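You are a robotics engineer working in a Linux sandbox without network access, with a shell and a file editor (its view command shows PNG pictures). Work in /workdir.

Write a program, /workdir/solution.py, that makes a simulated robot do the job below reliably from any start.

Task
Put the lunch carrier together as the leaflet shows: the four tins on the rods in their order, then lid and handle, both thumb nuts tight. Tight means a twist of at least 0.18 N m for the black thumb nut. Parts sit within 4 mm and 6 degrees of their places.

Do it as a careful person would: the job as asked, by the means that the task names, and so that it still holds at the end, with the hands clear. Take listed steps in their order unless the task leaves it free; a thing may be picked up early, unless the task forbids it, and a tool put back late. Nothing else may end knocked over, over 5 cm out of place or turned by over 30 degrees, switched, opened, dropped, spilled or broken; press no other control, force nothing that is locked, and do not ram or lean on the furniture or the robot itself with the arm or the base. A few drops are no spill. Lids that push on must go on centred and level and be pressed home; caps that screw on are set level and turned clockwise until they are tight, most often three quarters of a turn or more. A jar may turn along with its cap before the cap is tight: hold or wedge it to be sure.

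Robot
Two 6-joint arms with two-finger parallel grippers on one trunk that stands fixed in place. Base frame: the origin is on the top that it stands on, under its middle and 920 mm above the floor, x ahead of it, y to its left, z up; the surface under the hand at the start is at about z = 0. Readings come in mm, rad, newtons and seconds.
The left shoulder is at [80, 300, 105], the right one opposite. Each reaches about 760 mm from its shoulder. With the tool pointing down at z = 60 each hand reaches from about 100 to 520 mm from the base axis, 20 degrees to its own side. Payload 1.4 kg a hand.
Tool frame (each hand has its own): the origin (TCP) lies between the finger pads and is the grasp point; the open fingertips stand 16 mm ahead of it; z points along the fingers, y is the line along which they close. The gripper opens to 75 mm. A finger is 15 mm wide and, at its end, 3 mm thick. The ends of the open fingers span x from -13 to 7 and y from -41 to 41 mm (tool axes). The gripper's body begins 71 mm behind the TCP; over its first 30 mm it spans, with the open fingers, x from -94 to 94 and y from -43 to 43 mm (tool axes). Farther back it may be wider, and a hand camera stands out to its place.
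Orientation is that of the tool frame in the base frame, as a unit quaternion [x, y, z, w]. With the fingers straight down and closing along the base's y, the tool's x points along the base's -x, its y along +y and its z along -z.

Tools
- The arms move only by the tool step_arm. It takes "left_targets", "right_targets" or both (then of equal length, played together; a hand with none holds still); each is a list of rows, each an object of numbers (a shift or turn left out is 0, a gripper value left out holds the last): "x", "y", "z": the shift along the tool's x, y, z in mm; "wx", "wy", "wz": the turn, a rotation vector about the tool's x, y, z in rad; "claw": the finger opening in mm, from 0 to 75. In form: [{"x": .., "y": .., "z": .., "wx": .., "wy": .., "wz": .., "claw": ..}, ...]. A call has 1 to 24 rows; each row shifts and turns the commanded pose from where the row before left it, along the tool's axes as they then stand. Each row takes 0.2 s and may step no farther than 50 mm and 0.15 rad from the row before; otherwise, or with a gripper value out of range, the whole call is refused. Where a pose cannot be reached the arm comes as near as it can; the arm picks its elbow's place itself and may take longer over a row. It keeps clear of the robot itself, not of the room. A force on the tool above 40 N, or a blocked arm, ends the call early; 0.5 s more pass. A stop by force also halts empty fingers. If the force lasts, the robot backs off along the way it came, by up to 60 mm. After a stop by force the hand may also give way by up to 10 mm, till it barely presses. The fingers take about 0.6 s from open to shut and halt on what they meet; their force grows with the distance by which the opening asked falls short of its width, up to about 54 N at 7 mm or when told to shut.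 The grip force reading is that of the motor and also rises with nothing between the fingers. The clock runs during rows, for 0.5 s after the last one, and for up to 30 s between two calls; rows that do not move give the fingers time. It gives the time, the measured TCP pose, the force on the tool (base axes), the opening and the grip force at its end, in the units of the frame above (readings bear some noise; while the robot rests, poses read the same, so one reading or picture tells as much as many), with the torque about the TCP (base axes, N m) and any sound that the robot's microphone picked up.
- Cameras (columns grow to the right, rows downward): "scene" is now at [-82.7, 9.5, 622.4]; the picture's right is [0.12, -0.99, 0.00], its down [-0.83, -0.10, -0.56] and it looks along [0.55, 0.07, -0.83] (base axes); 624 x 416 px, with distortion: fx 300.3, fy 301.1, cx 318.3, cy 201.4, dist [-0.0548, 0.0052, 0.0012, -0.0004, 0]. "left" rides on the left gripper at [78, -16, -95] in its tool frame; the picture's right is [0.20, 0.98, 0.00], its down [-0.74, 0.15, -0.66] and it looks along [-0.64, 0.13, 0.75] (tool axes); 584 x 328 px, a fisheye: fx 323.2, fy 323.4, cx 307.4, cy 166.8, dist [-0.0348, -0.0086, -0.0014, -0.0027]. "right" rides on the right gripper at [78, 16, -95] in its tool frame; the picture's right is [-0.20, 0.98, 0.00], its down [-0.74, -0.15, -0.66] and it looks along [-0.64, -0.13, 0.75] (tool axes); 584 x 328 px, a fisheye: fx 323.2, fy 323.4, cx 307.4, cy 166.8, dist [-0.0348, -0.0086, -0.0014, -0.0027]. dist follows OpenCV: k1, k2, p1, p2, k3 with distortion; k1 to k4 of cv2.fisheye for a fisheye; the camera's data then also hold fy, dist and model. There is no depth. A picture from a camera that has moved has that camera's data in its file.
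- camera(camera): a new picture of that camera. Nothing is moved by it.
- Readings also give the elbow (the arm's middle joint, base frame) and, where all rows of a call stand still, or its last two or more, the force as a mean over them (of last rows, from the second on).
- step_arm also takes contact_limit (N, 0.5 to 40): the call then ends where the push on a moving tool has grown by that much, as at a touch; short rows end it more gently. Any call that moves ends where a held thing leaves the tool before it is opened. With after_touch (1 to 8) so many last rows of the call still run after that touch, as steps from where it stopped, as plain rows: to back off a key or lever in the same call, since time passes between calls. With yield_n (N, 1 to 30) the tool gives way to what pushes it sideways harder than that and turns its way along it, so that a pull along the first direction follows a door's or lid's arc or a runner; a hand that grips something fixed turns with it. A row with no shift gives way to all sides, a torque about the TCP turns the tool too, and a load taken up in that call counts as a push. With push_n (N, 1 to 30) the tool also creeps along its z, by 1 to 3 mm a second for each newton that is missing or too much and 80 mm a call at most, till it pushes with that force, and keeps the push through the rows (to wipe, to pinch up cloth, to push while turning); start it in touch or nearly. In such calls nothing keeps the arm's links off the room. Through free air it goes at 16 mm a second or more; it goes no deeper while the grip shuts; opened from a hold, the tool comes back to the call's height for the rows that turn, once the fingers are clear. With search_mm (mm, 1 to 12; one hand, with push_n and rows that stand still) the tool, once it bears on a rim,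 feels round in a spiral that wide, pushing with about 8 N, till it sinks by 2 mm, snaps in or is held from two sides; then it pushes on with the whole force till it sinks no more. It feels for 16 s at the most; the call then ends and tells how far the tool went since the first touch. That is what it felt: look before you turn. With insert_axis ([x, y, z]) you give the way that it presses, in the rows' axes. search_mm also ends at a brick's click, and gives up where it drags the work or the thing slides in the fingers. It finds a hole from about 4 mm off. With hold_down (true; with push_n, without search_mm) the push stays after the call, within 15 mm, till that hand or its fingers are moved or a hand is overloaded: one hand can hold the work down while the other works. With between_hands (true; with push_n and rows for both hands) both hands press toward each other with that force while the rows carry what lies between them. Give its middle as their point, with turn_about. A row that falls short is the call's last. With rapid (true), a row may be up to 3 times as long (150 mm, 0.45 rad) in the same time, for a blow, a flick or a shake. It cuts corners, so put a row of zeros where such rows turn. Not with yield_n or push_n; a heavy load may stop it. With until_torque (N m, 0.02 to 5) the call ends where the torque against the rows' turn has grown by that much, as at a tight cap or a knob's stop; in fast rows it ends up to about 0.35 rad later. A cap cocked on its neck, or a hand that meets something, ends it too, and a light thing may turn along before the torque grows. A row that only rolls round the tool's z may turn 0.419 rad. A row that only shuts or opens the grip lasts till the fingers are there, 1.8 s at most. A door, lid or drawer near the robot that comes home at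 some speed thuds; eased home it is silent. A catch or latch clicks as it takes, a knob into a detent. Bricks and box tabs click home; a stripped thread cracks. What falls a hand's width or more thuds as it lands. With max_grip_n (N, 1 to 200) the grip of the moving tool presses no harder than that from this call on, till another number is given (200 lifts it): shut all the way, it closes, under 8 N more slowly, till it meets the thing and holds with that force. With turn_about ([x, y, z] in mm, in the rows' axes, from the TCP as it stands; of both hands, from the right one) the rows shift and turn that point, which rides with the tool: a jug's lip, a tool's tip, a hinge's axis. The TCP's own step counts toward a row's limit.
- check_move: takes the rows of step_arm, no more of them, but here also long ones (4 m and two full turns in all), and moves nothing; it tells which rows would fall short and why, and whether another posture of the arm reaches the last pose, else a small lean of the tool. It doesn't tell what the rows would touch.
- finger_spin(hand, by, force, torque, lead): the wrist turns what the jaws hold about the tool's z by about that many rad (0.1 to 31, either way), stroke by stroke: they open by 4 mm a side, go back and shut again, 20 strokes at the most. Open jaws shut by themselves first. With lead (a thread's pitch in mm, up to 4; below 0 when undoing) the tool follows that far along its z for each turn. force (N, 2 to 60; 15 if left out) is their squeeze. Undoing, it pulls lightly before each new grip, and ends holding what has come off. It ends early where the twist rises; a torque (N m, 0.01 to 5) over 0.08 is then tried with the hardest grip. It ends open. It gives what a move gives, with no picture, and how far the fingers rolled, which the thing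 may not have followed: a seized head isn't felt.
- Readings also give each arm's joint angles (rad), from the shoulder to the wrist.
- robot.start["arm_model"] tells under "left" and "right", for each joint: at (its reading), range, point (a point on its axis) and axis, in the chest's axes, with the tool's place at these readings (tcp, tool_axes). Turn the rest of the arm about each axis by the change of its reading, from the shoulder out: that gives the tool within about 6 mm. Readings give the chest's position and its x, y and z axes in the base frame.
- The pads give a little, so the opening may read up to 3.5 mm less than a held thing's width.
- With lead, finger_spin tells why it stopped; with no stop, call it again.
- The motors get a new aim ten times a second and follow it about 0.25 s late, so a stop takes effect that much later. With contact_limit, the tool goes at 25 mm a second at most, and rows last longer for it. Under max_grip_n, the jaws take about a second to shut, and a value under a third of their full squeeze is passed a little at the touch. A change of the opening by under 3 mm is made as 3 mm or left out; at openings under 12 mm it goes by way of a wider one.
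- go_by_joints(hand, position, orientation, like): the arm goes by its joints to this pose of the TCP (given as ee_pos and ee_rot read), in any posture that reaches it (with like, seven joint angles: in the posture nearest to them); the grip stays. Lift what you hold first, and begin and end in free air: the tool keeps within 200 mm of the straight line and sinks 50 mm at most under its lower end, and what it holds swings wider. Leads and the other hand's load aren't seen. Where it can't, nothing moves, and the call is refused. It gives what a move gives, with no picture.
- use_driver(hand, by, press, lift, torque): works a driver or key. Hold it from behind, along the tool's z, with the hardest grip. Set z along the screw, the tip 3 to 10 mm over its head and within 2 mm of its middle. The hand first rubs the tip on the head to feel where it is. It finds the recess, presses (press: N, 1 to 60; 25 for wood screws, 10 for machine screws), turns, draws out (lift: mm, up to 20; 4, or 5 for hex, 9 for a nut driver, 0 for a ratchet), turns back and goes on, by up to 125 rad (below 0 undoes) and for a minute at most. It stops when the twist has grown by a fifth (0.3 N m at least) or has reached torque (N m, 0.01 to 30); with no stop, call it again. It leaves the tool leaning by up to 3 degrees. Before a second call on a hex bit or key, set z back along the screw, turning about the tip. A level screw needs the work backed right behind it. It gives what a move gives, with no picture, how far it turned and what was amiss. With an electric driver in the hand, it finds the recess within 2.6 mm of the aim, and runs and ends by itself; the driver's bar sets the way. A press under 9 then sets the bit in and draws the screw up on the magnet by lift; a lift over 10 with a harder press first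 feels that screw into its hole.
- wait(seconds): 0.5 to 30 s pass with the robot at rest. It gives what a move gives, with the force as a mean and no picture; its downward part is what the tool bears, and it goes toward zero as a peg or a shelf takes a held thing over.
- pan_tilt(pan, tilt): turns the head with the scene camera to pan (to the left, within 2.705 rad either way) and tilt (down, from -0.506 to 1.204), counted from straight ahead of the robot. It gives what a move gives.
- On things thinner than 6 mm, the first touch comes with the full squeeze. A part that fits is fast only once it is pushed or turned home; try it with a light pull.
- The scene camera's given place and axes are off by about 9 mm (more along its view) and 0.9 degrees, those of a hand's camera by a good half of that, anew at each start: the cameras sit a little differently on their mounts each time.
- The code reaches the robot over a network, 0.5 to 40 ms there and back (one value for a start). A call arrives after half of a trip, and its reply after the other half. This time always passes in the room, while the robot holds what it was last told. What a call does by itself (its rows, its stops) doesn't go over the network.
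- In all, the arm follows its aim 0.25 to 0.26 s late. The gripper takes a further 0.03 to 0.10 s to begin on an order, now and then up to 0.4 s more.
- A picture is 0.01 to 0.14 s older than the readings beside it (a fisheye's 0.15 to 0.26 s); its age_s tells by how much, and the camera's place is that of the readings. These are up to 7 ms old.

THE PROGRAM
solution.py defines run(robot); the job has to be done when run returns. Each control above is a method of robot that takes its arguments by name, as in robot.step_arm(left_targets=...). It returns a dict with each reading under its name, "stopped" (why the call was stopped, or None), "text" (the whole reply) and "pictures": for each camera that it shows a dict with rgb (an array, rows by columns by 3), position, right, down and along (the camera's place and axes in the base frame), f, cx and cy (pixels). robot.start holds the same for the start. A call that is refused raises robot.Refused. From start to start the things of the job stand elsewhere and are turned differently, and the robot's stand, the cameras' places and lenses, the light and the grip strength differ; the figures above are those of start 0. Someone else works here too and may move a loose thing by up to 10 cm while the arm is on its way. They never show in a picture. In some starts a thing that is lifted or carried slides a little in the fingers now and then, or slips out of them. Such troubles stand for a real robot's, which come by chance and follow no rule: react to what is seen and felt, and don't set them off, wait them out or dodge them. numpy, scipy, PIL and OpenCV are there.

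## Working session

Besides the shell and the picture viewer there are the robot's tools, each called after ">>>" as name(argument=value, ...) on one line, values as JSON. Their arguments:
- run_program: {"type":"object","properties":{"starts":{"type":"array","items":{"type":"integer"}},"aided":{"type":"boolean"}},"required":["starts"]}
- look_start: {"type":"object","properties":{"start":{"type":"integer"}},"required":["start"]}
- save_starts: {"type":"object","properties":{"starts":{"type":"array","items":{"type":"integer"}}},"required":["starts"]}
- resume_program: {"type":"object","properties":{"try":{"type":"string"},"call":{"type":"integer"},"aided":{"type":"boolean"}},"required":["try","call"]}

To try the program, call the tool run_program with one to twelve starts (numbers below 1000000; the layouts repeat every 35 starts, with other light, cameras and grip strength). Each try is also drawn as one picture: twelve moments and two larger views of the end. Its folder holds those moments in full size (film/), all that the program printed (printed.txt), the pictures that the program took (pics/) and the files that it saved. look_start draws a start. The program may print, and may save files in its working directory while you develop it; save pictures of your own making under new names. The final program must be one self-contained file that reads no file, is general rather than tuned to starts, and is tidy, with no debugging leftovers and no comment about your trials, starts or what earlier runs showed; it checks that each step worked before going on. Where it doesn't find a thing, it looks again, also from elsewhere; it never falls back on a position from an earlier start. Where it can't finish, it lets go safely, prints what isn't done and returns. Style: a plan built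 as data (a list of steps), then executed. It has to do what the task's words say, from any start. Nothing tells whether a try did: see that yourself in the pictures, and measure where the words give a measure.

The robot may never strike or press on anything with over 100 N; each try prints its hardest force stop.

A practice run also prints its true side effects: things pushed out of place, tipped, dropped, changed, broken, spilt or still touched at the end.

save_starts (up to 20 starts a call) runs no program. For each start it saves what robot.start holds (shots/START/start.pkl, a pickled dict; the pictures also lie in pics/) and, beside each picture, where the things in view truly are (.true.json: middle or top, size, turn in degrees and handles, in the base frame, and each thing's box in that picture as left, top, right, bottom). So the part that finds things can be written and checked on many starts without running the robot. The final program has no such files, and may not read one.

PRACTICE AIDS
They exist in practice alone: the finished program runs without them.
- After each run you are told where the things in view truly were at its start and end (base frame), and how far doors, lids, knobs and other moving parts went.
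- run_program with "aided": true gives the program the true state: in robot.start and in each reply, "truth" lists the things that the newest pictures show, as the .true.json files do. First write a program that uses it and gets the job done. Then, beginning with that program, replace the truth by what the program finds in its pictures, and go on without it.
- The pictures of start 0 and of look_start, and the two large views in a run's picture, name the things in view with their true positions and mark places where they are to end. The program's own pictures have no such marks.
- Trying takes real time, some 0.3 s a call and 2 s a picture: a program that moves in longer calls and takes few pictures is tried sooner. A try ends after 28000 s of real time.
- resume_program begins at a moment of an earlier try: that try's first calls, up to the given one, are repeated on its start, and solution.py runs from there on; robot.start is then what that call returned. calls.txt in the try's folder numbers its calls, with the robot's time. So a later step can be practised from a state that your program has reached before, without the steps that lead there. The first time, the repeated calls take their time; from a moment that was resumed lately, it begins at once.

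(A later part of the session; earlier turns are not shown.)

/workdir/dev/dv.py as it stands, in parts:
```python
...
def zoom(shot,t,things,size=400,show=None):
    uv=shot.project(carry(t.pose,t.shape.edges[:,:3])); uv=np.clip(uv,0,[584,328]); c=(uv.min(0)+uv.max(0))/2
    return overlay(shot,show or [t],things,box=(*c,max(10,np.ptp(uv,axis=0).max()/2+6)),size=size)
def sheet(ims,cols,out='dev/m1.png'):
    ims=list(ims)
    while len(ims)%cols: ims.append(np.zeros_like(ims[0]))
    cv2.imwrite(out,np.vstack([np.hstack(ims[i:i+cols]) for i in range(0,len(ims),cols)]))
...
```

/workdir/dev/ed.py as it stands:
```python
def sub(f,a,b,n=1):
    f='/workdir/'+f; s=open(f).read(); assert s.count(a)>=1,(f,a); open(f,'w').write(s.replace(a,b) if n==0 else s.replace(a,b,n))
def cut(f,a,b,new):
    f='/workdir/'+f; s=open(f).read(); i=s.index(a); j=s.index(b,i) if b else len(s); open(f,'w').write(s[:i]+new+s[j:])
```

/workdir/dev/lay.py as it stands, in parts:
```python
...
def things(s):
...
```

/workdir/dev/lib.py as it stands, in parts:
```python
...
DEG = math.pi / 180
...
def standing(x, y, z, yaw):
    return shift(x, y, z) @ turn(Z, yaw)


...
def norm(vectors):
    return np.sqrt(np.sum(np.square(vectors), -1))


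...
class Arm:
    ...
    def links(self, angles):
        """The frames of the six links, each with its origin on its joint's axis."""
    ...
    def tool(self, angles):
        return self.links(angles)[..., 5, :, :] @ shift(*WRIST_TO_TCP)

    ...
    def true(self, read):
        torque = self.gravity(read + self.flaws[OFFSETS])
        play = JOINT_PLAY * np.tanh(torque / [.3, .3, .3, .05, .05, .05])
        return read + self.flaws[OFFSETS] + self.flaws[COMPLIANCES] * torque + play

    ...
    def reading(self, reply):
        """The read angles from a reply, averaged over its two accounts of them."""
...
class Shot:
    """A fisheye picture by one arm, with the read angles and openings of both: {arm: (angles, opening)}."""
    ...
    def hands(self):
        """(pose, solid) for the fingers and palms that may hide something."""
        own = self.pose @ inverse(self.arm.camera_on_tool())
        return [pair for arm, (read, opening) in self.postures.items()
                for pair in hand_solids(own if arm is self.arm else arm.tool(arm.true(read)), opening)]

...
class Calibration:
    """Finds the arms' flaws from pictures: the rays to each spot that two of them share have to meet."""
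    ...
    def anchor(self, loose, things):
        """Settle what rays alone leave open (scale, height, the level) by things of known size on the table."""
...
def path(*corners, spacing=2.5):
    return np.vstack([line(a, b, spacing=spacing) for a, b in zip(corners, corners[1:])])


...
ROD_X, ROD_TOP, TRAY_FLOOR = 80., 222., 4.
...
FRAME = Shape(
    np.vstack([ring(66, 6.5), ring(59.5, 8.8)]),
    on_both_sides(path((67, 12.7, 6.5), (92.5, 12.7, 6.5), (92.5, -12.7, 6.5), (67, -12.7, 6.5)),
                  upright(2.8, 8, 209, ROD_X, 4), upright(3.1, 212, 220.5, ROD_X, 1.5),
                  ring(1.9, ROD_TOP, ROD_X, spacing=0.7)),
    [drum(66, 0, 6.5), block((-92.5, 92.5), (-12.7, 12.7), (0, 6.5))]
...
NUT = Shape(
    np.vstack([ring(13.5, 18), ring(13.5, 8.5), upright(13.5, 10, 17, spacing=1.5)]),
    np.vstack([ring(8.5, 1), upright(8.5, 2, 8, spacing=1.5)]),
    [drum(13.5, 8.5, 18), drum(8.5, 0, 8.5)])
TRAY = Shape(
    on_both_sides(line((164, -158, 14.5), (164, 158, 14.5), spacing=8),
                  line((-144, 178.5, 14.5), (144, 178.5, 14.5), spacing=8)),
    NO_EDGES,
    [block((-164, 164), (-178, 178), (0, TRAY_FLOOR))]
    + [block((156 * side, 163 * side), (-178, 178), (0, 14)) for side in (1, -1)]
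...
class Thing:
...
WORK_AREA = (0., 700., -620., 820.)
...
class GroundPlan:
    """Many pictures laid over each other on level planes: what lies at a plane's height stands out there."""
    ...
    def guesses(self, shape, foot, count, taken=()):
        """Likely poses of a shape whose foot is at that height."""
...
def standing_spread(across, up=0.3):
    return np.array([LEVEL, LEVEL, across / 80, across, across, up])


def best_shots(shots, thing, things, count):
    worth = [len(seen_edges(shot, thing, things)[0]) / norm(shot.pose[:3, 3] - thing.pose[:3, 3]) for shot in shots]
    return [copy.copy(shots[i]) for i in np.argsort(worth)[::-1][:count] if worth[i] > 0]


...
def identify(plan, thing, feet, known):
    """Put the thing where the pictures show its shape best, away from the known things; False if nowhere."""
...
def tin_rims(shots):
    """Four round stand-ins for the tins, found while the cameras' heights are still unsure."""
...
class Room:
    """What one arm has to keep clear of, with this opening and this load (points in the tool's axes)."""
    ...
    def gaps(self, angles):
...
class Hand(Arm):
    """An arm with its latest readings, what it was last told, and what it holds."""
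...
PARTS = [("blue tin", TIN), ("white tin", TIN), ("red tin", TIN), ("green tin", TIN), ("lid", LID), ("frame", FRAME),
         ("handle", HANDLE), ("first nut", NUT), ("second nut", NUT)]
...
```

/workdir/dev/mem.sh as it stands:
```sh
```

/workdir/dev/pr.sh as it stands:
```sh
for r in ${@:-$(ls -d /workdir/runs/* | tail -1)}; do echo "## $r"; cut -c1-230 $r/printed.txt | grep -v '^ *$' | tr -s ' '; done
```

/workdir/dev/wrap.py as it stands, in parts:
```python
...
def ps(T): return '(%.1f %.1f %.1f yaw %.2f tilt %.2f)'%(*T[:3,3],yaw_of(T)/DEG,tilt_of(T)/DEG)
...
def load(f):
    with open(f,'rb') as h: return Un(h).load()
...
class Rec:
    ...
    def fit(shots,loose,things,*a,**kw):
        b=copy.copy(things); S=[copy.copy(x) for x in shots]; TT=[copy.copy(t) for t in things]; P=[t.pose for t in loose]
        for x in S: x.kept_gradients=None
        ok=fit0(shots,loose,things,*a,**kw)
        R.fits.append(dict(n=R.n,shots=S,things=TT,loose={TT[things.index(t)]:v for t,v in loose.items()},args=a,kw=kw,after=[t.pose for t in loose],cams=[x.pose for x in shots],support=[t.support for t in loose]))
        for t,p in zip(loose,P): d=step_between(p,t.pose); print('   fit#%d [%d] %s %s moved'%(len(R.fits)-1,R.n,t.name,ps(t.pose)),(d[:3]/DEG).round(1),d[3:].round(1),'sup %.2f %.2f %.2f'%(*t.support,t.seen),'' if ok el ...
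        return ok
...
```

```bash
cd /workdir; export OMP_NUM_THREADS=1; bash dev/pr.sh runs/024_start19 | sed -n '1,/checkpoint 546/p' | grep -v "tin\|tray\|fit.*nut\|lid\|handle" | cut -c1-200 | head -30; bash dev/pr.sh runs/024_start19 | sed -n '/checkpoint 909/,/checkpoint 1083/p' | grep -v "tin\|tray\|fit.*nut" | cut -c1-170; cat dev/top.py; cat dev/world.py
```

```text
## runs/024_start19
variant 40 0.5 8
Could not find the parts: not found: second nut
Done: find the parts
== checkpoint 252 find the parts t=623 real=992
 fit#0 [255] frame (282.9 256.7 1.2 yaw -1.46 tilt 0.17) moved [-0.1 -0.1 -1.5] [0.5 1. 0.6] sup 0.83 0.69 0.76 
 fit#1 [258] frame (283.2 258.4 1.1 yaw -2.38 tilt 0.33) moved [-0.2 0. -0.9] [ 0.2 1.8 -0.2] sup 0.88 0.70 0.78 
 fit#7 [330] frame (308.1 207.0 1.9 yaw -50.54 tilt 0.00) moved [-0. 0. -9.2] [ 9.6 11.8 -0.2] sup 0.80 0.71 0.75 
 fit#18 [392] frame (308.1 206.9 1.9 yaw -50.55 tilt 0.00) moved [ 0. 0. -0.] [ 0. -0.1 0.1] sup 0.78 0.69 0.73 
 fit#24 [395] frame (309.0 204.9 1.9 yaw -50.92 tilt 0.02) moved [ 0. 0. -0.4] [ 0.9 -2. -0. ] sup 0.00 0.65 0.61 
 fit#25 [398] frame (309.6 204.3 1.9 yaw -50.87 tilt 0.07) moved [ 0. -0.1 0. ] [ 0.6 -0.6 0. ] sup 0.00 0.66 0.64 
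 fit#31 [472] frame (313.0 200.7 1.7 yaw -55.09 tilt 0.00) moved [ 0. 0. -1.2] [1.9 5.5 0.3] sup 0.81 0.73 0.77 
 fit#37 [475] frame (311.0 201.7 1.3 yaw -56.61 tilt 0.09) moved [ 0. -0.1 -1.5] [-2. 1.1 -0.4] sup 0.81 0.64 0.70 
 fit#38 [478] frame (311.7 201.0 1.3 yaw -55.80 tilt 0.17) moved [0.1 0.2 0.8] [ 0.7 -0.8 0.1] sup 0.83 0.68 0.74 
 fit#44 [546] frame (338.2 217.4 1.0 yaw -76.94 tilt 0.00) moved [-0. -0. 1.1] [-2.7 0.2 1.5] sup 0.71 0.73 0.72 
Done: stand the frame within reach of both hands
== checkpoint 546 stand the frame within reach of both hands t=1318 real=1813
== checkpoint 909 put the lid on the rods t=2080 real=2794
 fit#96 [911] handle (427.2 26.5 3.3 yaw -0.32 tilt 0.03) moved [-0. -0. -0.1] [ 3.4 -0.6 -0.9] sup 0.45 0.54 0.51 
 fit#97 [914] handle (427.5 26.9 3.5 yaw -0.33 tilt 0.08) moved [-0. -0. -0.] [0.3 0.4 0.4] sup 0.49 0.56 0.54 
Could not put the handle on the rods: no clear way for the left arm
 fit#98 [928] handle (428.7 27.5 4.2 yaw -0.73 tilt 0.17) moved [ 0.1 -0.2 -0.1] [1.7 1.1 0.2] sup 0.47 0.57 0.54 
 fit#99 [930] handle (429.5 27.9 4.0 yaw -0.58 tilt 0.36) moved [ 0.1 -0.1 0.2] [ 0.7 0.3 -0.3] sup 0.45 0.58 0.54 
 fit#100 [997] lid (338.7 217.1 195.2 yaw 103.53 tilt 0.23) moved [ 0. -0. -0.1] [-0.3 -1.1 -0.4] sup 0.69 0.60 0.65 
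 fit#101 [997] handle (425.2 28.2 4.1 yaw -0.46 tilt 0.39) moved [-0. -0. 0.1] [-4.7 -0.1 0. ] sup 0.72 0.73 0.73 
 fit#106 [1000] handle (426.4 28.8 3.5 yaw -0.37 tilt 0.41) moved [0.4 0.1 0.1] [ 1.2 0.7 -0.6] sup 0.69 0.83 0.78 
 fit#107 [1003] handle (427.3 28.1 3.5 yaw -0.61 tilt 0.66) moved [ 0.2 -0. -0.2] [ 0.9 -0.9 0.2] sup 0.70 0.75 0.74 
 fit#108 [1016] handle (277.2 -75.3 4.4 yaw 44.49 tilt 0.04) moved [-0. -0. -0.8] [-1.6 -0.7 0.4] sup 0.50 0.75 0.66 
 fit#109 [1018] handle (277.4 -75.0 4.5 yaw 44.59 tilt 0.21) moved [0.1 0.2 0.1] [0.2 0.2 0. ] sup 0.66 0.74 0.71 
 fit#110 [1023] handle (276.6 -77.5 4.1 yaw 43.87 tilt 0.22) moved [-0.1 -0. -0.8] [-1.1 -2.7 -0.5] sup 0.75 0.79 0.77 
 fit#111 [1027] handle (276.3 -77.6 4.1 yaw 43.74 tilt 0.23) moved [-0. 0. -0.1] [-0.3 -0.1 0.2] sup 0.74 0.79 0.77 
 fit#112 [1044] handle (341.1 217.8 235.2 yaw 102.63 tilt 2.85) moved [ 1.1 -2.8 -0.8] [1.6 1.3 0.5] sup 0.62 0.69 0.68 [-0.4 2.8 11.6 -0.4 2.2 12. ]
 fit#112 [1044] frame (338.7 216.9 1.4 yaw -77.17 tilt 0.00) moved [ 0. 0. -0.7] [ 0. -0.2 0. ] sup 0.53 0.59 0.58 
 fit#113 [1058] handle (338.7 217.0 229.9 yaw 102.87 tilt 0.36) moved [ 0.1 0.1 -0. ] [ 0.1 0.7 -0.3] sup 0.64 0.69 0.69 [ 0.3 -1.1 6.2 0.3 0.1 6.2]
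 fit#113 [1058] frame (339.2 217.4 1.7 yaw -77.56 tilt 0.00) moved [-0. 0. -0.4] [0.4 0.5 0.3] sup 0.54 0.62 0.60 
 fit#114 [1072] handle (340.0 217.0 213.4 yaw 102.29 tilt 0.12) moved [ 0.1 -0.1 0.2] [0.3 0.1 0. ] sup 0.45 0.64 0.62 [ 0.7 0.9 -10.4 0.7 0.1 -10.8]
 fit#114 [1072] frame (339.4 217.6 2.0 yaw -77.41 tilt 0.00) moved [-0. 0. 0.2] [0.2 0.2 0.3] sup 0.63 0.50 0.54 
 fit#115 [1081] handle (341.5 217.4 209.6 yaw 102.28 tilt 0.20) moved [-0.2 -0.1 0.2] [-0.9 1.2 -0.8] sup 0.69 0.80 0.75 
 fit#116 [1083] handle (341.4 217.1 208.9 yaw 102.18 tilt 0.33) moved [-0.1 0. -0.1] [-0.1 -0.2 -0.6] sup 0.73 0.76 0.75 
Done: put the handle on the rods
== checkpoint 1083 put the handle on the rods t=2451 real=3241
from dry import *
def draw(cell,ways=()):
    im=np.full((520,700,3),255,np.uint8); P=lambda p:(int(350-(p[1]-100)*0.6),int(500-p[0]*0.75*0.8))
    for t in cell.things+FIXTURES[:3]:
        for s in t.shape.solids:
            p=carry(t.pose,s.points); h=cv2.convexHull(np.array([P(q) for q in p])); cv2.polylines(im,[h],True,(200,0,0) if t.shape is FRAME else (0,0,0) if t.shape is not TRAY else (170,170,170),1)
    for k,w in enumerate(ways):
        a,b=carry(w,eyelets(0)); cv2.line(im,P(a),P(b),(0,0,255) if k else (0,160,0),2); cv2.circle(im,P(w[:3,3]),int(66*.6),(0,0,255) if k else (0,160,0),1)
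    return im[80:]
ims=[]
for s in map(int,sys.argv[1:]):
    cell,N=world(s); cell.frame=N['frame']
    for h in cell.hands: h.claw=h.opening=20; snap(cell,h)
    st,r=best_stand(cell); print(s,st[:2,3],yaw_of(st)/DEG,r/DEG); ws=[st]
    lib.look_again=lambda cell:[park(cell,h) for h in cell.hands]+[ws.append(cell.frame.pose),print('  ',cell.frame.pose[:2,3].round(),round(yaw_of(cell.frame.pose)/DEG))]
    f0=cell.frame.pose
    try: set_up_frame(cell)
    except Trouble as e: print(e)
    cell.frame.pose=f0
    ims.append(draw(cell,ws))
while len(ims)%2: ims.append(ims[0]*0)
cv2.imwrite('/tmp/top.png',np.vstack([np.hstack(ims[i:i+2]) for i in range(0,len(ims),2)]))
from dv import *
import lay
SH={'tin':TIN,'frame':FRAME,'lid':LID,'handle':HANDLE,'tray':TRAY}
class Dummy:
    def __init__(s): s.start=pickle.load(open('shots/0/start.pkl','rb'))
D=Dummy()
def world(s):
    cell=Cell(D); cell.things=[]; N={}
    for k,t in lay.things(s).items():
        kind=k.split()[-1]; sh=NUT if 'nut' in kind else SH.get(kind)
        if sh: n=k.split()[0] if kind in('tin','tray') else kind; N[n]=Thing(n,sh,tpose(t)); cell.things.append(N[n])
    for h in cell.hands: h.now=h.wanted=h.aim=h.read(mirrored(h,PARKED))
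    return cell,N
```

```bash
cd /workdir; export OMP_NUM_THREADS=1; cat > dev/t44.py <<'EOF'
from wrap import *
run='024_start20'; L=load(f'runs/{run}/log.pkl')['log']; cell=load(f'runs/{run}/ck_64.pkl'); h=cell.hands[0]
for n,name,kw,r,st in L:
    if 143<=n<=156 and name!='camera':
        q=h.reading(r); w=st['left'][1]; T=h.tool(h.true(q)); lk=h.links(h.true(q))
        print(n,kw,'q',(q/DEG).round(0),'w',(w/DEG).round(0),'tcp',T[:3,3].round(),'z',T[:3,2].round(2),'elbow',lk[2,:3,3].round(),'wr',lk[3,:3,3].round(),'F',r['left_force'])
        if n==151: print(Room(h,20,cell.things[:0]).gaps(h.true(q)[None]))
EOF
python3 dev/t44.py; ls runs/024_start20 runs/024_start20/film | grep -v ck_ | tr '\n' ' '; ls runs/024_start20/pics | sed -n '20,70p' | tr '\n' ' '; grep -a -c "leant\|rammed" runs/02*/printed.txt
```

```text
143 {'left_targets': 24} q [-27.   6. 113.  64.  55. -94.] w [-27.   6. 113.  63.  55. -94.] tcp [368. 272. 105.] z [ 0.36  0.77 -0.53] elbow [105. 275. 369.] wr [322. 163. 304.] F [0.6, 0.2, 1.2]
145 {'left_targets': 8, 'contact_limit': 20} q [-22.   5. 118.  50.  55. -84.] w [-22.   5. 118.  51.  55. -84.] tcp [380. 296.  88.] z [ 0.37  0.76 -0.53] elbow [101. 282. 370.] wr [322. 192. 287.] F [3.6, -4.9, 1.3]
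146 {'left_targets': 2} q [-22.   5. 118.  50.  55. -84.] w [-22.   5. 118.  51.  55. -84.] tcp [380. 296.  88.] z [ 0.37  0.76 -0.53] elbow [101. 282. 370.] wr [322. 193. 287.] F [2.4, -3.1, -1.1]
148 {'left_targets': 8, 'contact_limit': 20} q [-17.   3. 124.  36.  54. -72.] w [-17.   3. 124.  36.  54. -72.] tcp [390. 321.  75.] z [ 0.38  0.76 -0.53] elbow [ 96. 288. 371.] wr [318. 222. 272.] F [1.0, -5.1, 1.5]
149 {'left_targets': 2} q [-17.   3. 124.  36.  54. -72.] w [-17.   3. 124.  36.  54. -72.] tcp [391. 320.  73.] z [ 0.38  0.75 -0.54] elbow [ 97. 288. 370.] wr [319. 221. 270.] F [0.0, -1.3, 0.0]
150 {'left_targets': 2, 'max_grip_n': 200} q [-17.   3. 124.  35.  54. -71.] w [-17.   3. 124.  36.  54. -72.] tcp [391. 319.  73.] z [ 0.39  0.75 -0.54] elbow [ 96. 288. 371.] wr [317. 221. 270.] F [3.3, -4.1, 3.0]
151 {'left_targets': 24} q [-33.  -8. 136.  13.  51. -49.] w [-37.  -8. 140.  -0.  35. -30.] tcp [388. 226.  88.] z [ 0.74  0.48 -0.47] elbow [ 50. 306. 368.] wr [243. 182. 264.] F [-2.0, 3.2, -5.7]
[[40.   39.75 40.   32.48 40.   40.   40.  ]]
152 {'left_targets': 1} q [-32.  -8. 136.  14.  50. -49.] w [-33.  -8. 136.  13.  51. -49.] tcp [385. 225.  85.] z [ 0.73  0.47 -0.49] elbow [ 50. 306. 368.] wr [244. 182. 265.] F [3.2, -4.7, 1.5]
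153 {'left_targets': 2} q [-32.  -8. 135.  14.  50. -49.] w [-33.  -8. 136.  13.  51. -49.] tcp [385. 225.  85.] z [ 0.73  0.47 -0.49] elbow [ 50. 306. 368.] wr [244. 182. 265.] F [1.1, -1.1, 0.1]
154 {'left_targets': 7} q [-38. -10. 133.  24.  54. -56.] w [-38. -10. 133.  24.  54. -56.] tcp [367. 213. 100.] z [ 0.74  0.48 -0.47] elbow [ 42. 313. 367.] wr [230. 168. 281.] F [2.3, 0.3, -2.0]
155 {'left_targets': 7} q [-43. -11. 130.  36.  56. -65.] w [-43. -11. 130.  36.  56. -65.] tcp [346. 200. 114.] z [ 0.74  0.48 -0.47] elbow [ 40. 318. 366.] wr [218. 153. 299.] F [1.5, 0.7, -4.2]
156 {'left_targets': 1} q [-43. -11. 130.  36.  56. -65.] w [-43. -11. 130.  36.  56. -65.] tcp [347. 199. 115.] z [ 0.74  0.48 -0.47] elbow [ 40. 318. 366.] wr [218. 152. 300.] F [-0.8, 3.4, -2.3]
runs/024_start20: calls.txt film film.png log.pkl pics printed.txt solution.py  runs/024_start20/film: 00_0s.png 01_60s.png 02_182s.png 03_299s.png 04_593s.png 05_909s.png 06_1250s.png 07_1548s.png 08_2115s.png 09_2599s.png 10_3370s.png 11_3552s.png 020_left.png 024_left.json 024_left.png 027_left.json 027_left.png 031_left.json 031_left.png 034_left.json 034_left.png 036_left.json 036_left.png 039_left.json 039_left.png 041_left.json 041_left.png 045_right.json 045_right.png 048_right.json 048_right.png 050_right.json 050_right.png 053_right.json 053_right.png 055_right.json 055_right.png 058_right.json 058_right.png 060_right.json 060_right.png 064_right.json 064_right.png 067_right.json 067_right.png 071_right.json 071_right.png 073_right.json 073_right.png 076_right.json 076_right.png 078_right.json 078_right.png 080_right.json 080_right.png 086_left.json 086_left.png 089_left.json 089_left.png 1000_left.json 1000_left.png 1005_left.json 1005_left.png runs/020_start5/printed.txt:0
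runs/021_start5/printed.txt:0
runs/022_start5/printed.txt:0
runs/023_start1/printed.txt:0
runs/023_start11/printed.txt:0
runs/023_start14/printed.txt:0
runs/023_start18/printed.txt:0
runs/023_start2/printed.txt:0
runs/023_start4/printed.txt:0
runs/023_start8/printed.txt:0
runs/023_start9/printed.txt:0
runs/024_start0/printed.txt:4
runs/024_start13/printed.txt:0
runs/024_start17/printed.txt:0
runs/024_start19/printed.txt:0
runs/024_start20/printed.txt:4
runs/024_start26/printed.txt:0
runs/024_start31/printed.txt:0
runs/024_start6/printed.txt:0
```

```bash
cd /workdir; export OMP_NUM_THREADS=1; grep -a -B6 -A3 "leant\|rammed" runs/024_start0/printed.txt | tr -s ' ' | cut -c1-220 | head -40; grep -a -n "checkpoint" runs/024_start0/printed.txt | cut -c1-40 | tr '\n' ' ' | cut -c1-1500
```

```text
variant 30 0.45 4
Done: find the parts
== checkpoint 64 find the parts t=136 real=329
 fit#0 [66] frame (400.9 192.2 0.7 yaw 32.09 tilt 0.05) moved [-0. -0. 0.9] [-5.8 -2.1 -0. ] sup 0.00 0.79 0.74 
 fit#1 [69] frame (396.8 191.3 0.7 yaw 33.03 tilt 0.12) moved [-0. -0. 0.9] [-4. -0.9 -0. ] sup 0.00 0.79 0.76 
 [75] ['the left forearm leant on something, up to 7 N']
 [77] ['the left forearm leant on something, up to 4 N']
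 [78] ['the left forearm leant on something, up to 4 N']
 [79] ['the left forearm leant on something, up to 5 N']
 fit#2 [141] blue tin (428.2 569.1 4.4 yaw 89.56 tilt 0.00) moved [-0. -0. 0.2] [-0.1 0.4 0.4] sup 0.70 0.55 0.65 
 fit#3 [141] white tin (266.2 -179.5 4.9 yaw 85.14 tilt 0.00) moved [0. 0. 0.] [ 0. -0.1 0.3] sup 0.82 0.66 0.76 
 fit#4 [141] red tin (211.8 575.8 4.2 yaw 85.88 tilt 0.00) moved [ 0. -0. -0.] [-0.1 0.1 0. ] sup 0.71 0.62 0.68 
3:== checkpoint 64 find the parts t=136  35:== checkpoint 220 stand the frame wit 53:== checkpoint 304 put the blue tin on 75:== checkpoint 419 put the white tin o 99:== checkpoint 548 put the red tin on  111:== checkpoint 603 put the green tin  127:== checkpoint 686 put the lid on the 143:== checkpoint 773 put the handle on  153:== checkpoint 828 start the left nut 163:== checkpoint 900 start the right nu 294:== checkpoint 1097 stroke t=2293 rea 300:== checkpoint 1104 stroke t=2307 rea 306:== checkpoint 1111 stroke t=2321 rea 317:== checkpoint 1123 stroke t=2345 rea 328:== checkpoint 1135 stroke t=2369 rea 339:== checkpoint 1147 stroke t=2393 rea 350:== checkpoint 1159 stroke t=2417 rea 361:== checkpoint 1171 stroke t=2443 rea 372:== checkpoint 1183 stroke t=2467 rea 383:== checkpoint 1195 stroke t=2492 rea 394:== checkpoint 1207 stroke t=2516 rea 405:== checkpoint 1220 stroke t=2541 rea 416:== checkpoint 1233 stroke t=2567 rea 427:== checkpoint 1246 stroke t=2592 rea 450:== checkpoint 1365 stroke t=2852 rea 462:== checkpoint 1379 stroke t=2878 rea 474:== checkpoint 1393 stroke t=2906 rea 486:== checkpoint 1407 stroke t=2935 rea 498:== checkpoint 1421 stroke t=2963 rea 510:== checkpoint 1435 stroke t=2991 rea 534:== checkpoint 1563 stroke t=3265 rea 542:== checkpoint 1574 stroke t=3282 rea 553:== checkpoint 1587 stroke t=3306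 rea 564:== checkpoint 1600 stroke t=3332 rea 575:== checkpoint 1613 stroke t=3356 rea 584:== checkpoint 1625 stroke t=3378 rea 593:== checkpoint 1637 s
```

```bash
cd /workdir; export OMP_NUM_THREADS=1; cat dev/mem.sh; cat runs/024_start19/pics/003_left.json 2>/dev/null | head -c 600; ls runs/024_start19/pics | sort -n | head -12 | tr '\n' ' '; cat > dev/sv.py <<'EOF'
# rebuild survey shots of a run and replay the survey
from wrap import *
from dv import zoom,sheet,overlay
import glob,resource
def rebuild(run,a,b,hands=None):
    L=load(f'runs/{run}/log.pkl')['log']; last=None; shots=[]; T={}
    for n,name,kw,r,st in L:
        if 'left_ee_pos' in r: last=r
        if hands is None and last: hands=[Hand(x,last) for x in('left','right')]
        if name=='camera' and a<=n<=b:
            f=glob.glob(f'runs/{run}/pics/{n:03d}_*.png')[0]; j=json.load(open(f[:-3]+'json')); j['rgb']=cv2.imread(f)[:,:,::-1]
            h=hands[kw['camera']=='right']; shots.append(Shot(h,{e:(e.reading(last),last[e.name+'_opening']) for e in hands},j))
            for t in r.get('truth') or []: T[t['name']]=t
    return hands,shots,T
def rss(): return resource.getrusage(resource.RUSAGE_SELF).ru_maxrss//1024
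if __name__=='__main__':
    run,a,b=sys.argv[1],int(sys.argv[2]),int(sys.argv[3]); hands,shots,T=rebuild(run,a,b); print(len(shots),rss()); t0=time.process_time()
    calibration=Calibration(hands,shots); print('cal',time.process_time()-t0,rss()); rims=tin_rims(shots); calibration.anchor({rim:standing_spread(8) for rim in rims},rims); print('rims',time.process_time()-t0,rss())
    plan,known=GroundPlan(shots,WORK_AREA),[]
    for name,shape in PARTS+[("tray",TRAY)]*2:
        thing=Thing(name,shape,np.eye(4)); ok=identify(plan,thing,[0 if shape in(FRAME,TRAY) else TRAY_FLOOR],known)
        if ok: known.append(thing)
        print(name,ok,ps(thing.pose),'%.0f s %d MB'%(time.process_time()-t0,rss()))
    ims=[]
    for k,t in T.items():
        if 'nut' in k:
            n=Thing('nut',NUT,standing(*t['centre'][:2],4,0)); others=[x for x in known if norm((x.pose-n.pose)[:2,3])>10]+[n]; S=best_shots(shots,n,others,8); fit(S,{n:standing_spread(3)},others,(6,3)); print(k,t['centre'],len(S),n.support); ims+=[zoom(s,n,others,150) for s in S]
    print([g[:2,3] for g in plan.guesses(NUT,4,12,[k for k in known if k.shape not in(TRAY,NUT)])]); sheet(ims,8)
EOF
python3 dev/sv.py 024_start19 1 64
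```

```text
000_left.json 000_left.png 000_right.json 000_right.png 000_scene.json 000_scene.png 005_left.json 005_left.png 008_left.json 008_left.png 010_left.json 010_left.png Traceback (most recent call last):
  File "/workdir/dev/sv.py", line 17, in <module>
    run,a,b=sys.argv[1],int(sys.argv[2]),int(sys.argv[3]); hands,shots,T=rebuild(run,a,b); print(len(shots),rss()); t0=time.process_time()
                                                                         ~~~~~~~^^^^^^^^^
  File "/workdir/dev/sv.py", line 11, in rebuild
    f=glob.glob(f'runs/{run}/pics/{n:03d}_*.png')[0]; j=json.load(open(f[:-3]+'json')); j['rgb']=cv2.imread(f)[:,:,::-1]
      ~~~~~~~~~~~~~~~~~~~~~~~~~~~~~~~~~~~~~~~~~~~^^^
IndexError: list index out of range
```

```bash
cd /workdir; export OMP_NUM_THREADS=1; head -12 runs/024_start19/calls.txt | cut -c1-100; python3 - <<'EOF'
import sys; sys.path.insert(0,'dev')
from wrap import *
L=load('runs/024_start19/log.pkl')['log']; print([(n,name[0]) for n,name,*_ in L[:12]])
EOF
cat runs/024_start19/pics/005_left.json | head -c 500; ls runs/024_start19/pics | wc -l
```

```text
1 4.2 s step_arm
2 8.3 s step_arm
3 13.0 s step_arm
4 13.0 s camera
5 17.1 s step_arm
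6 17.1 s camera
7 20.8 s step_arm
8 20.8 s camera
9 23.8 s step_arm
10 23.8 s camera
11 26.1 s step_arm
12 26.1 s camera
[(1, 's'), (2, 's'), (3, 's'), (4, 'c'), (5, 's'), (6, 'c'), (7, 's'), (8, 'c'), (9, 's'), (10, 'c'), (11, 's'), (12, 'c')]
{"position": [216.8, 230.5, 387.6], "right": [-0.7366, 0.134, -0.6629], "down": [-0.0153, 0.9766, 0.2144], "along": [0.6761, 0.168, -0.7173], "f": 323.2, "cx": 307.4, "cy": 166.8, "fy": 323.4, "dist": [-0.0348, -0.0086, -0.0014, -0.0027], "model": "fisheye", "age_s": 0.193}1058
```

```bash
cd /workdir; export OMP_NUM_THREADS=1; PYTHONPATH=dev python3 - <<'EOF'
from ed import *
sub('dev/sv.py',"last=None; shots=[]; T={}","last=None; shots=[]; T={}\n    F=sorted((f for f in glob.glob(f'runs/{run}/pics/*.png') if '/000_' not in f),key=lambda f:int(f.split('/')[-1].split('_')[0])); F=dict(zip([e[0] for e in L if e[1]=='camera'],F))")
sub('dev/sv.py',"f=glob.glob(f'runs/{run}/pics/{n:03d}_*.png')[0];","f=F[n];")
EOF
python3 dev/sv.py 024_start19 1 64
```

```text
28 334
cal 5.195420495 334
rims 11.389028793 403
blue tin True (420.6 615.1 4.1 yaw 77.26 tilt 0.00) 16 s 403 MB
white tin True (258.1 -138.0 4.1 yaw 87.05 tilt 0.00) 18 s 403 MB
red tin True (210.5 667.0 4.1 yaw 73.68 tilt 0.00) 20 s 403 MB
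green tin True (283.8 514.8 4.1 yaw 75.65 tilt 0.00) 22 s 403 MB
lid True (438.1 -138.6 4.1 yaw 92.84 tilt 0.00) 25 s 403 MB
frame True (281.2 255.2 0.3 yaw 0.14 tilt 0.00) 28 s 403 MB
handle True (423.3 26.6 4.1 yaw -0.21 tilt 0.00) 31 s 403 MB
first nut True (283.7 40.1 4.0 yaw -0.00 tilt 0.00) 34 s 479 MB
second nut False (0.0 0.0 0.0 yaw 0.00 tilt 0.00) 36 s 482 MB
tray True (358.2 -78.2 -0.4 yaw 89.82 tilt 0.00) 38 s 482 MB
tray True (299.6 577.7 -0.3 yaw 75.93 tilt 0.00) 39 s 482 MB
black thumb nut [239.0, -18.0, 13.0] 8 (np.float64(0.7740089596702742), np.float64(0.2677123955458801))
[array([616., -80.]), array([284.,  40.]), array([234., -18.]), array([ 422., -210.]), array([416., -68.]), array([ 462., -210.]), array([454., -66.]), array([ 614., -228.]), array([608.,   0.]), array([594., 220.]), array([210., 282.]), array([256., 180.])]
```

View /workdir/dev/m1.png

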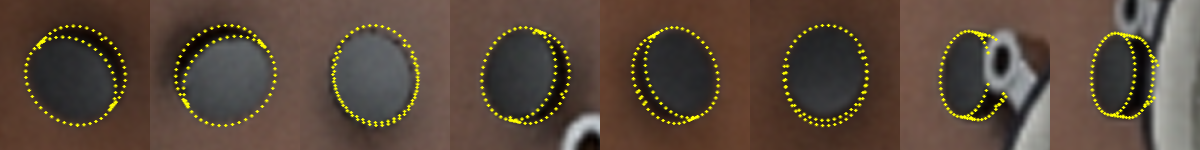

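```bash
cd /workdir; export OMP_NUM_THREADS=1; cat > dev/t45.py <<'EOF'
from sv import *
for run in sys.argv[1:]:
    import re
    cks=sorted(int(re.findall(r'ck_(\d+)',f)[0]) for f in glob.glob(f'runs/{run}/ck_*.pkl')); cell=load(f'runs/{run}/ck_{cks[0]}.pkl')
    hands,shots,T=rebuild(run,1,64,cell.hands); plan=GroundPlan(shots,WORK_AREA); known=[t for t in cell.things if t.shape is not NUT]; nuts=[t for t in cell.things if t.shape is NUT]; out=[]
    for pose in plan.guesses(NUT,4,12,[k for k in known if k.shape is not TRAY]):
        n=Thing('n',NUT,pose); S=best_shots(shots,n,known+[n],8)
        if S: fit(S,{n:standing_spread(3)},known+[n],(6,3))
        true=min(norm((n.pose-x.pose)[:2,3]) for x in nuts)<6
        if true or n.support[0]>.35: out.append('%s%.2f/%.2f%s'%('*' if true else '',*n.support,'' if true else str(n.pose[:2,3].round().astype(int))))
    print(run,' '.join(out),flush=True)
EOF
(python3 dev/t45.py 024_start0 024_start17 024_start19 024_start20 023_start1 023_start11 023_start14 > /tmp/a & python3 dev/t45.py 024_start26 024_start31 024_start6 023_start18 023_start2 023_start4 023_start8 023_start9 >/tmp/b; wait); cat /tmp/a /tmp/b
```

```text
024_start0 *0.81/0.81 *0.80/0.48 0.38/0.46[632  14]
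024_start17 *0.79/0.66 *0.77/0.79
024_start19 *0.78/0.30 *0.78/0.74
024_start20 *0.83/0.76 *0.78/0.41 0.38/0.10[  26 -317]
023_start1 *0.76/0.47 *0.80/0.80 0.36/0.28[  2 276]
023_start11 *0.83/0.68 *0.80/0.73
023_start14 *0.83/0.77 *0.82/0.80
024_start26 *0.82/0.68 *0.78/0.70
024_start31 *0.81/0.68 *0.81/0.77
024_start6 *0.80/0.70 *0.80/0.80
023_start18 *0.80/0.72 *0.81/0.79
023_start2 *0.80/0.58 *0.81/0.78
023_start4 *0.78/0.39 *0.82/0.75 0.47/0.31[  3 276]
023_start8 *0.77/0.73 *0.80/0.75
023_start9 *0.79/0.52 *0.79/0.78
```

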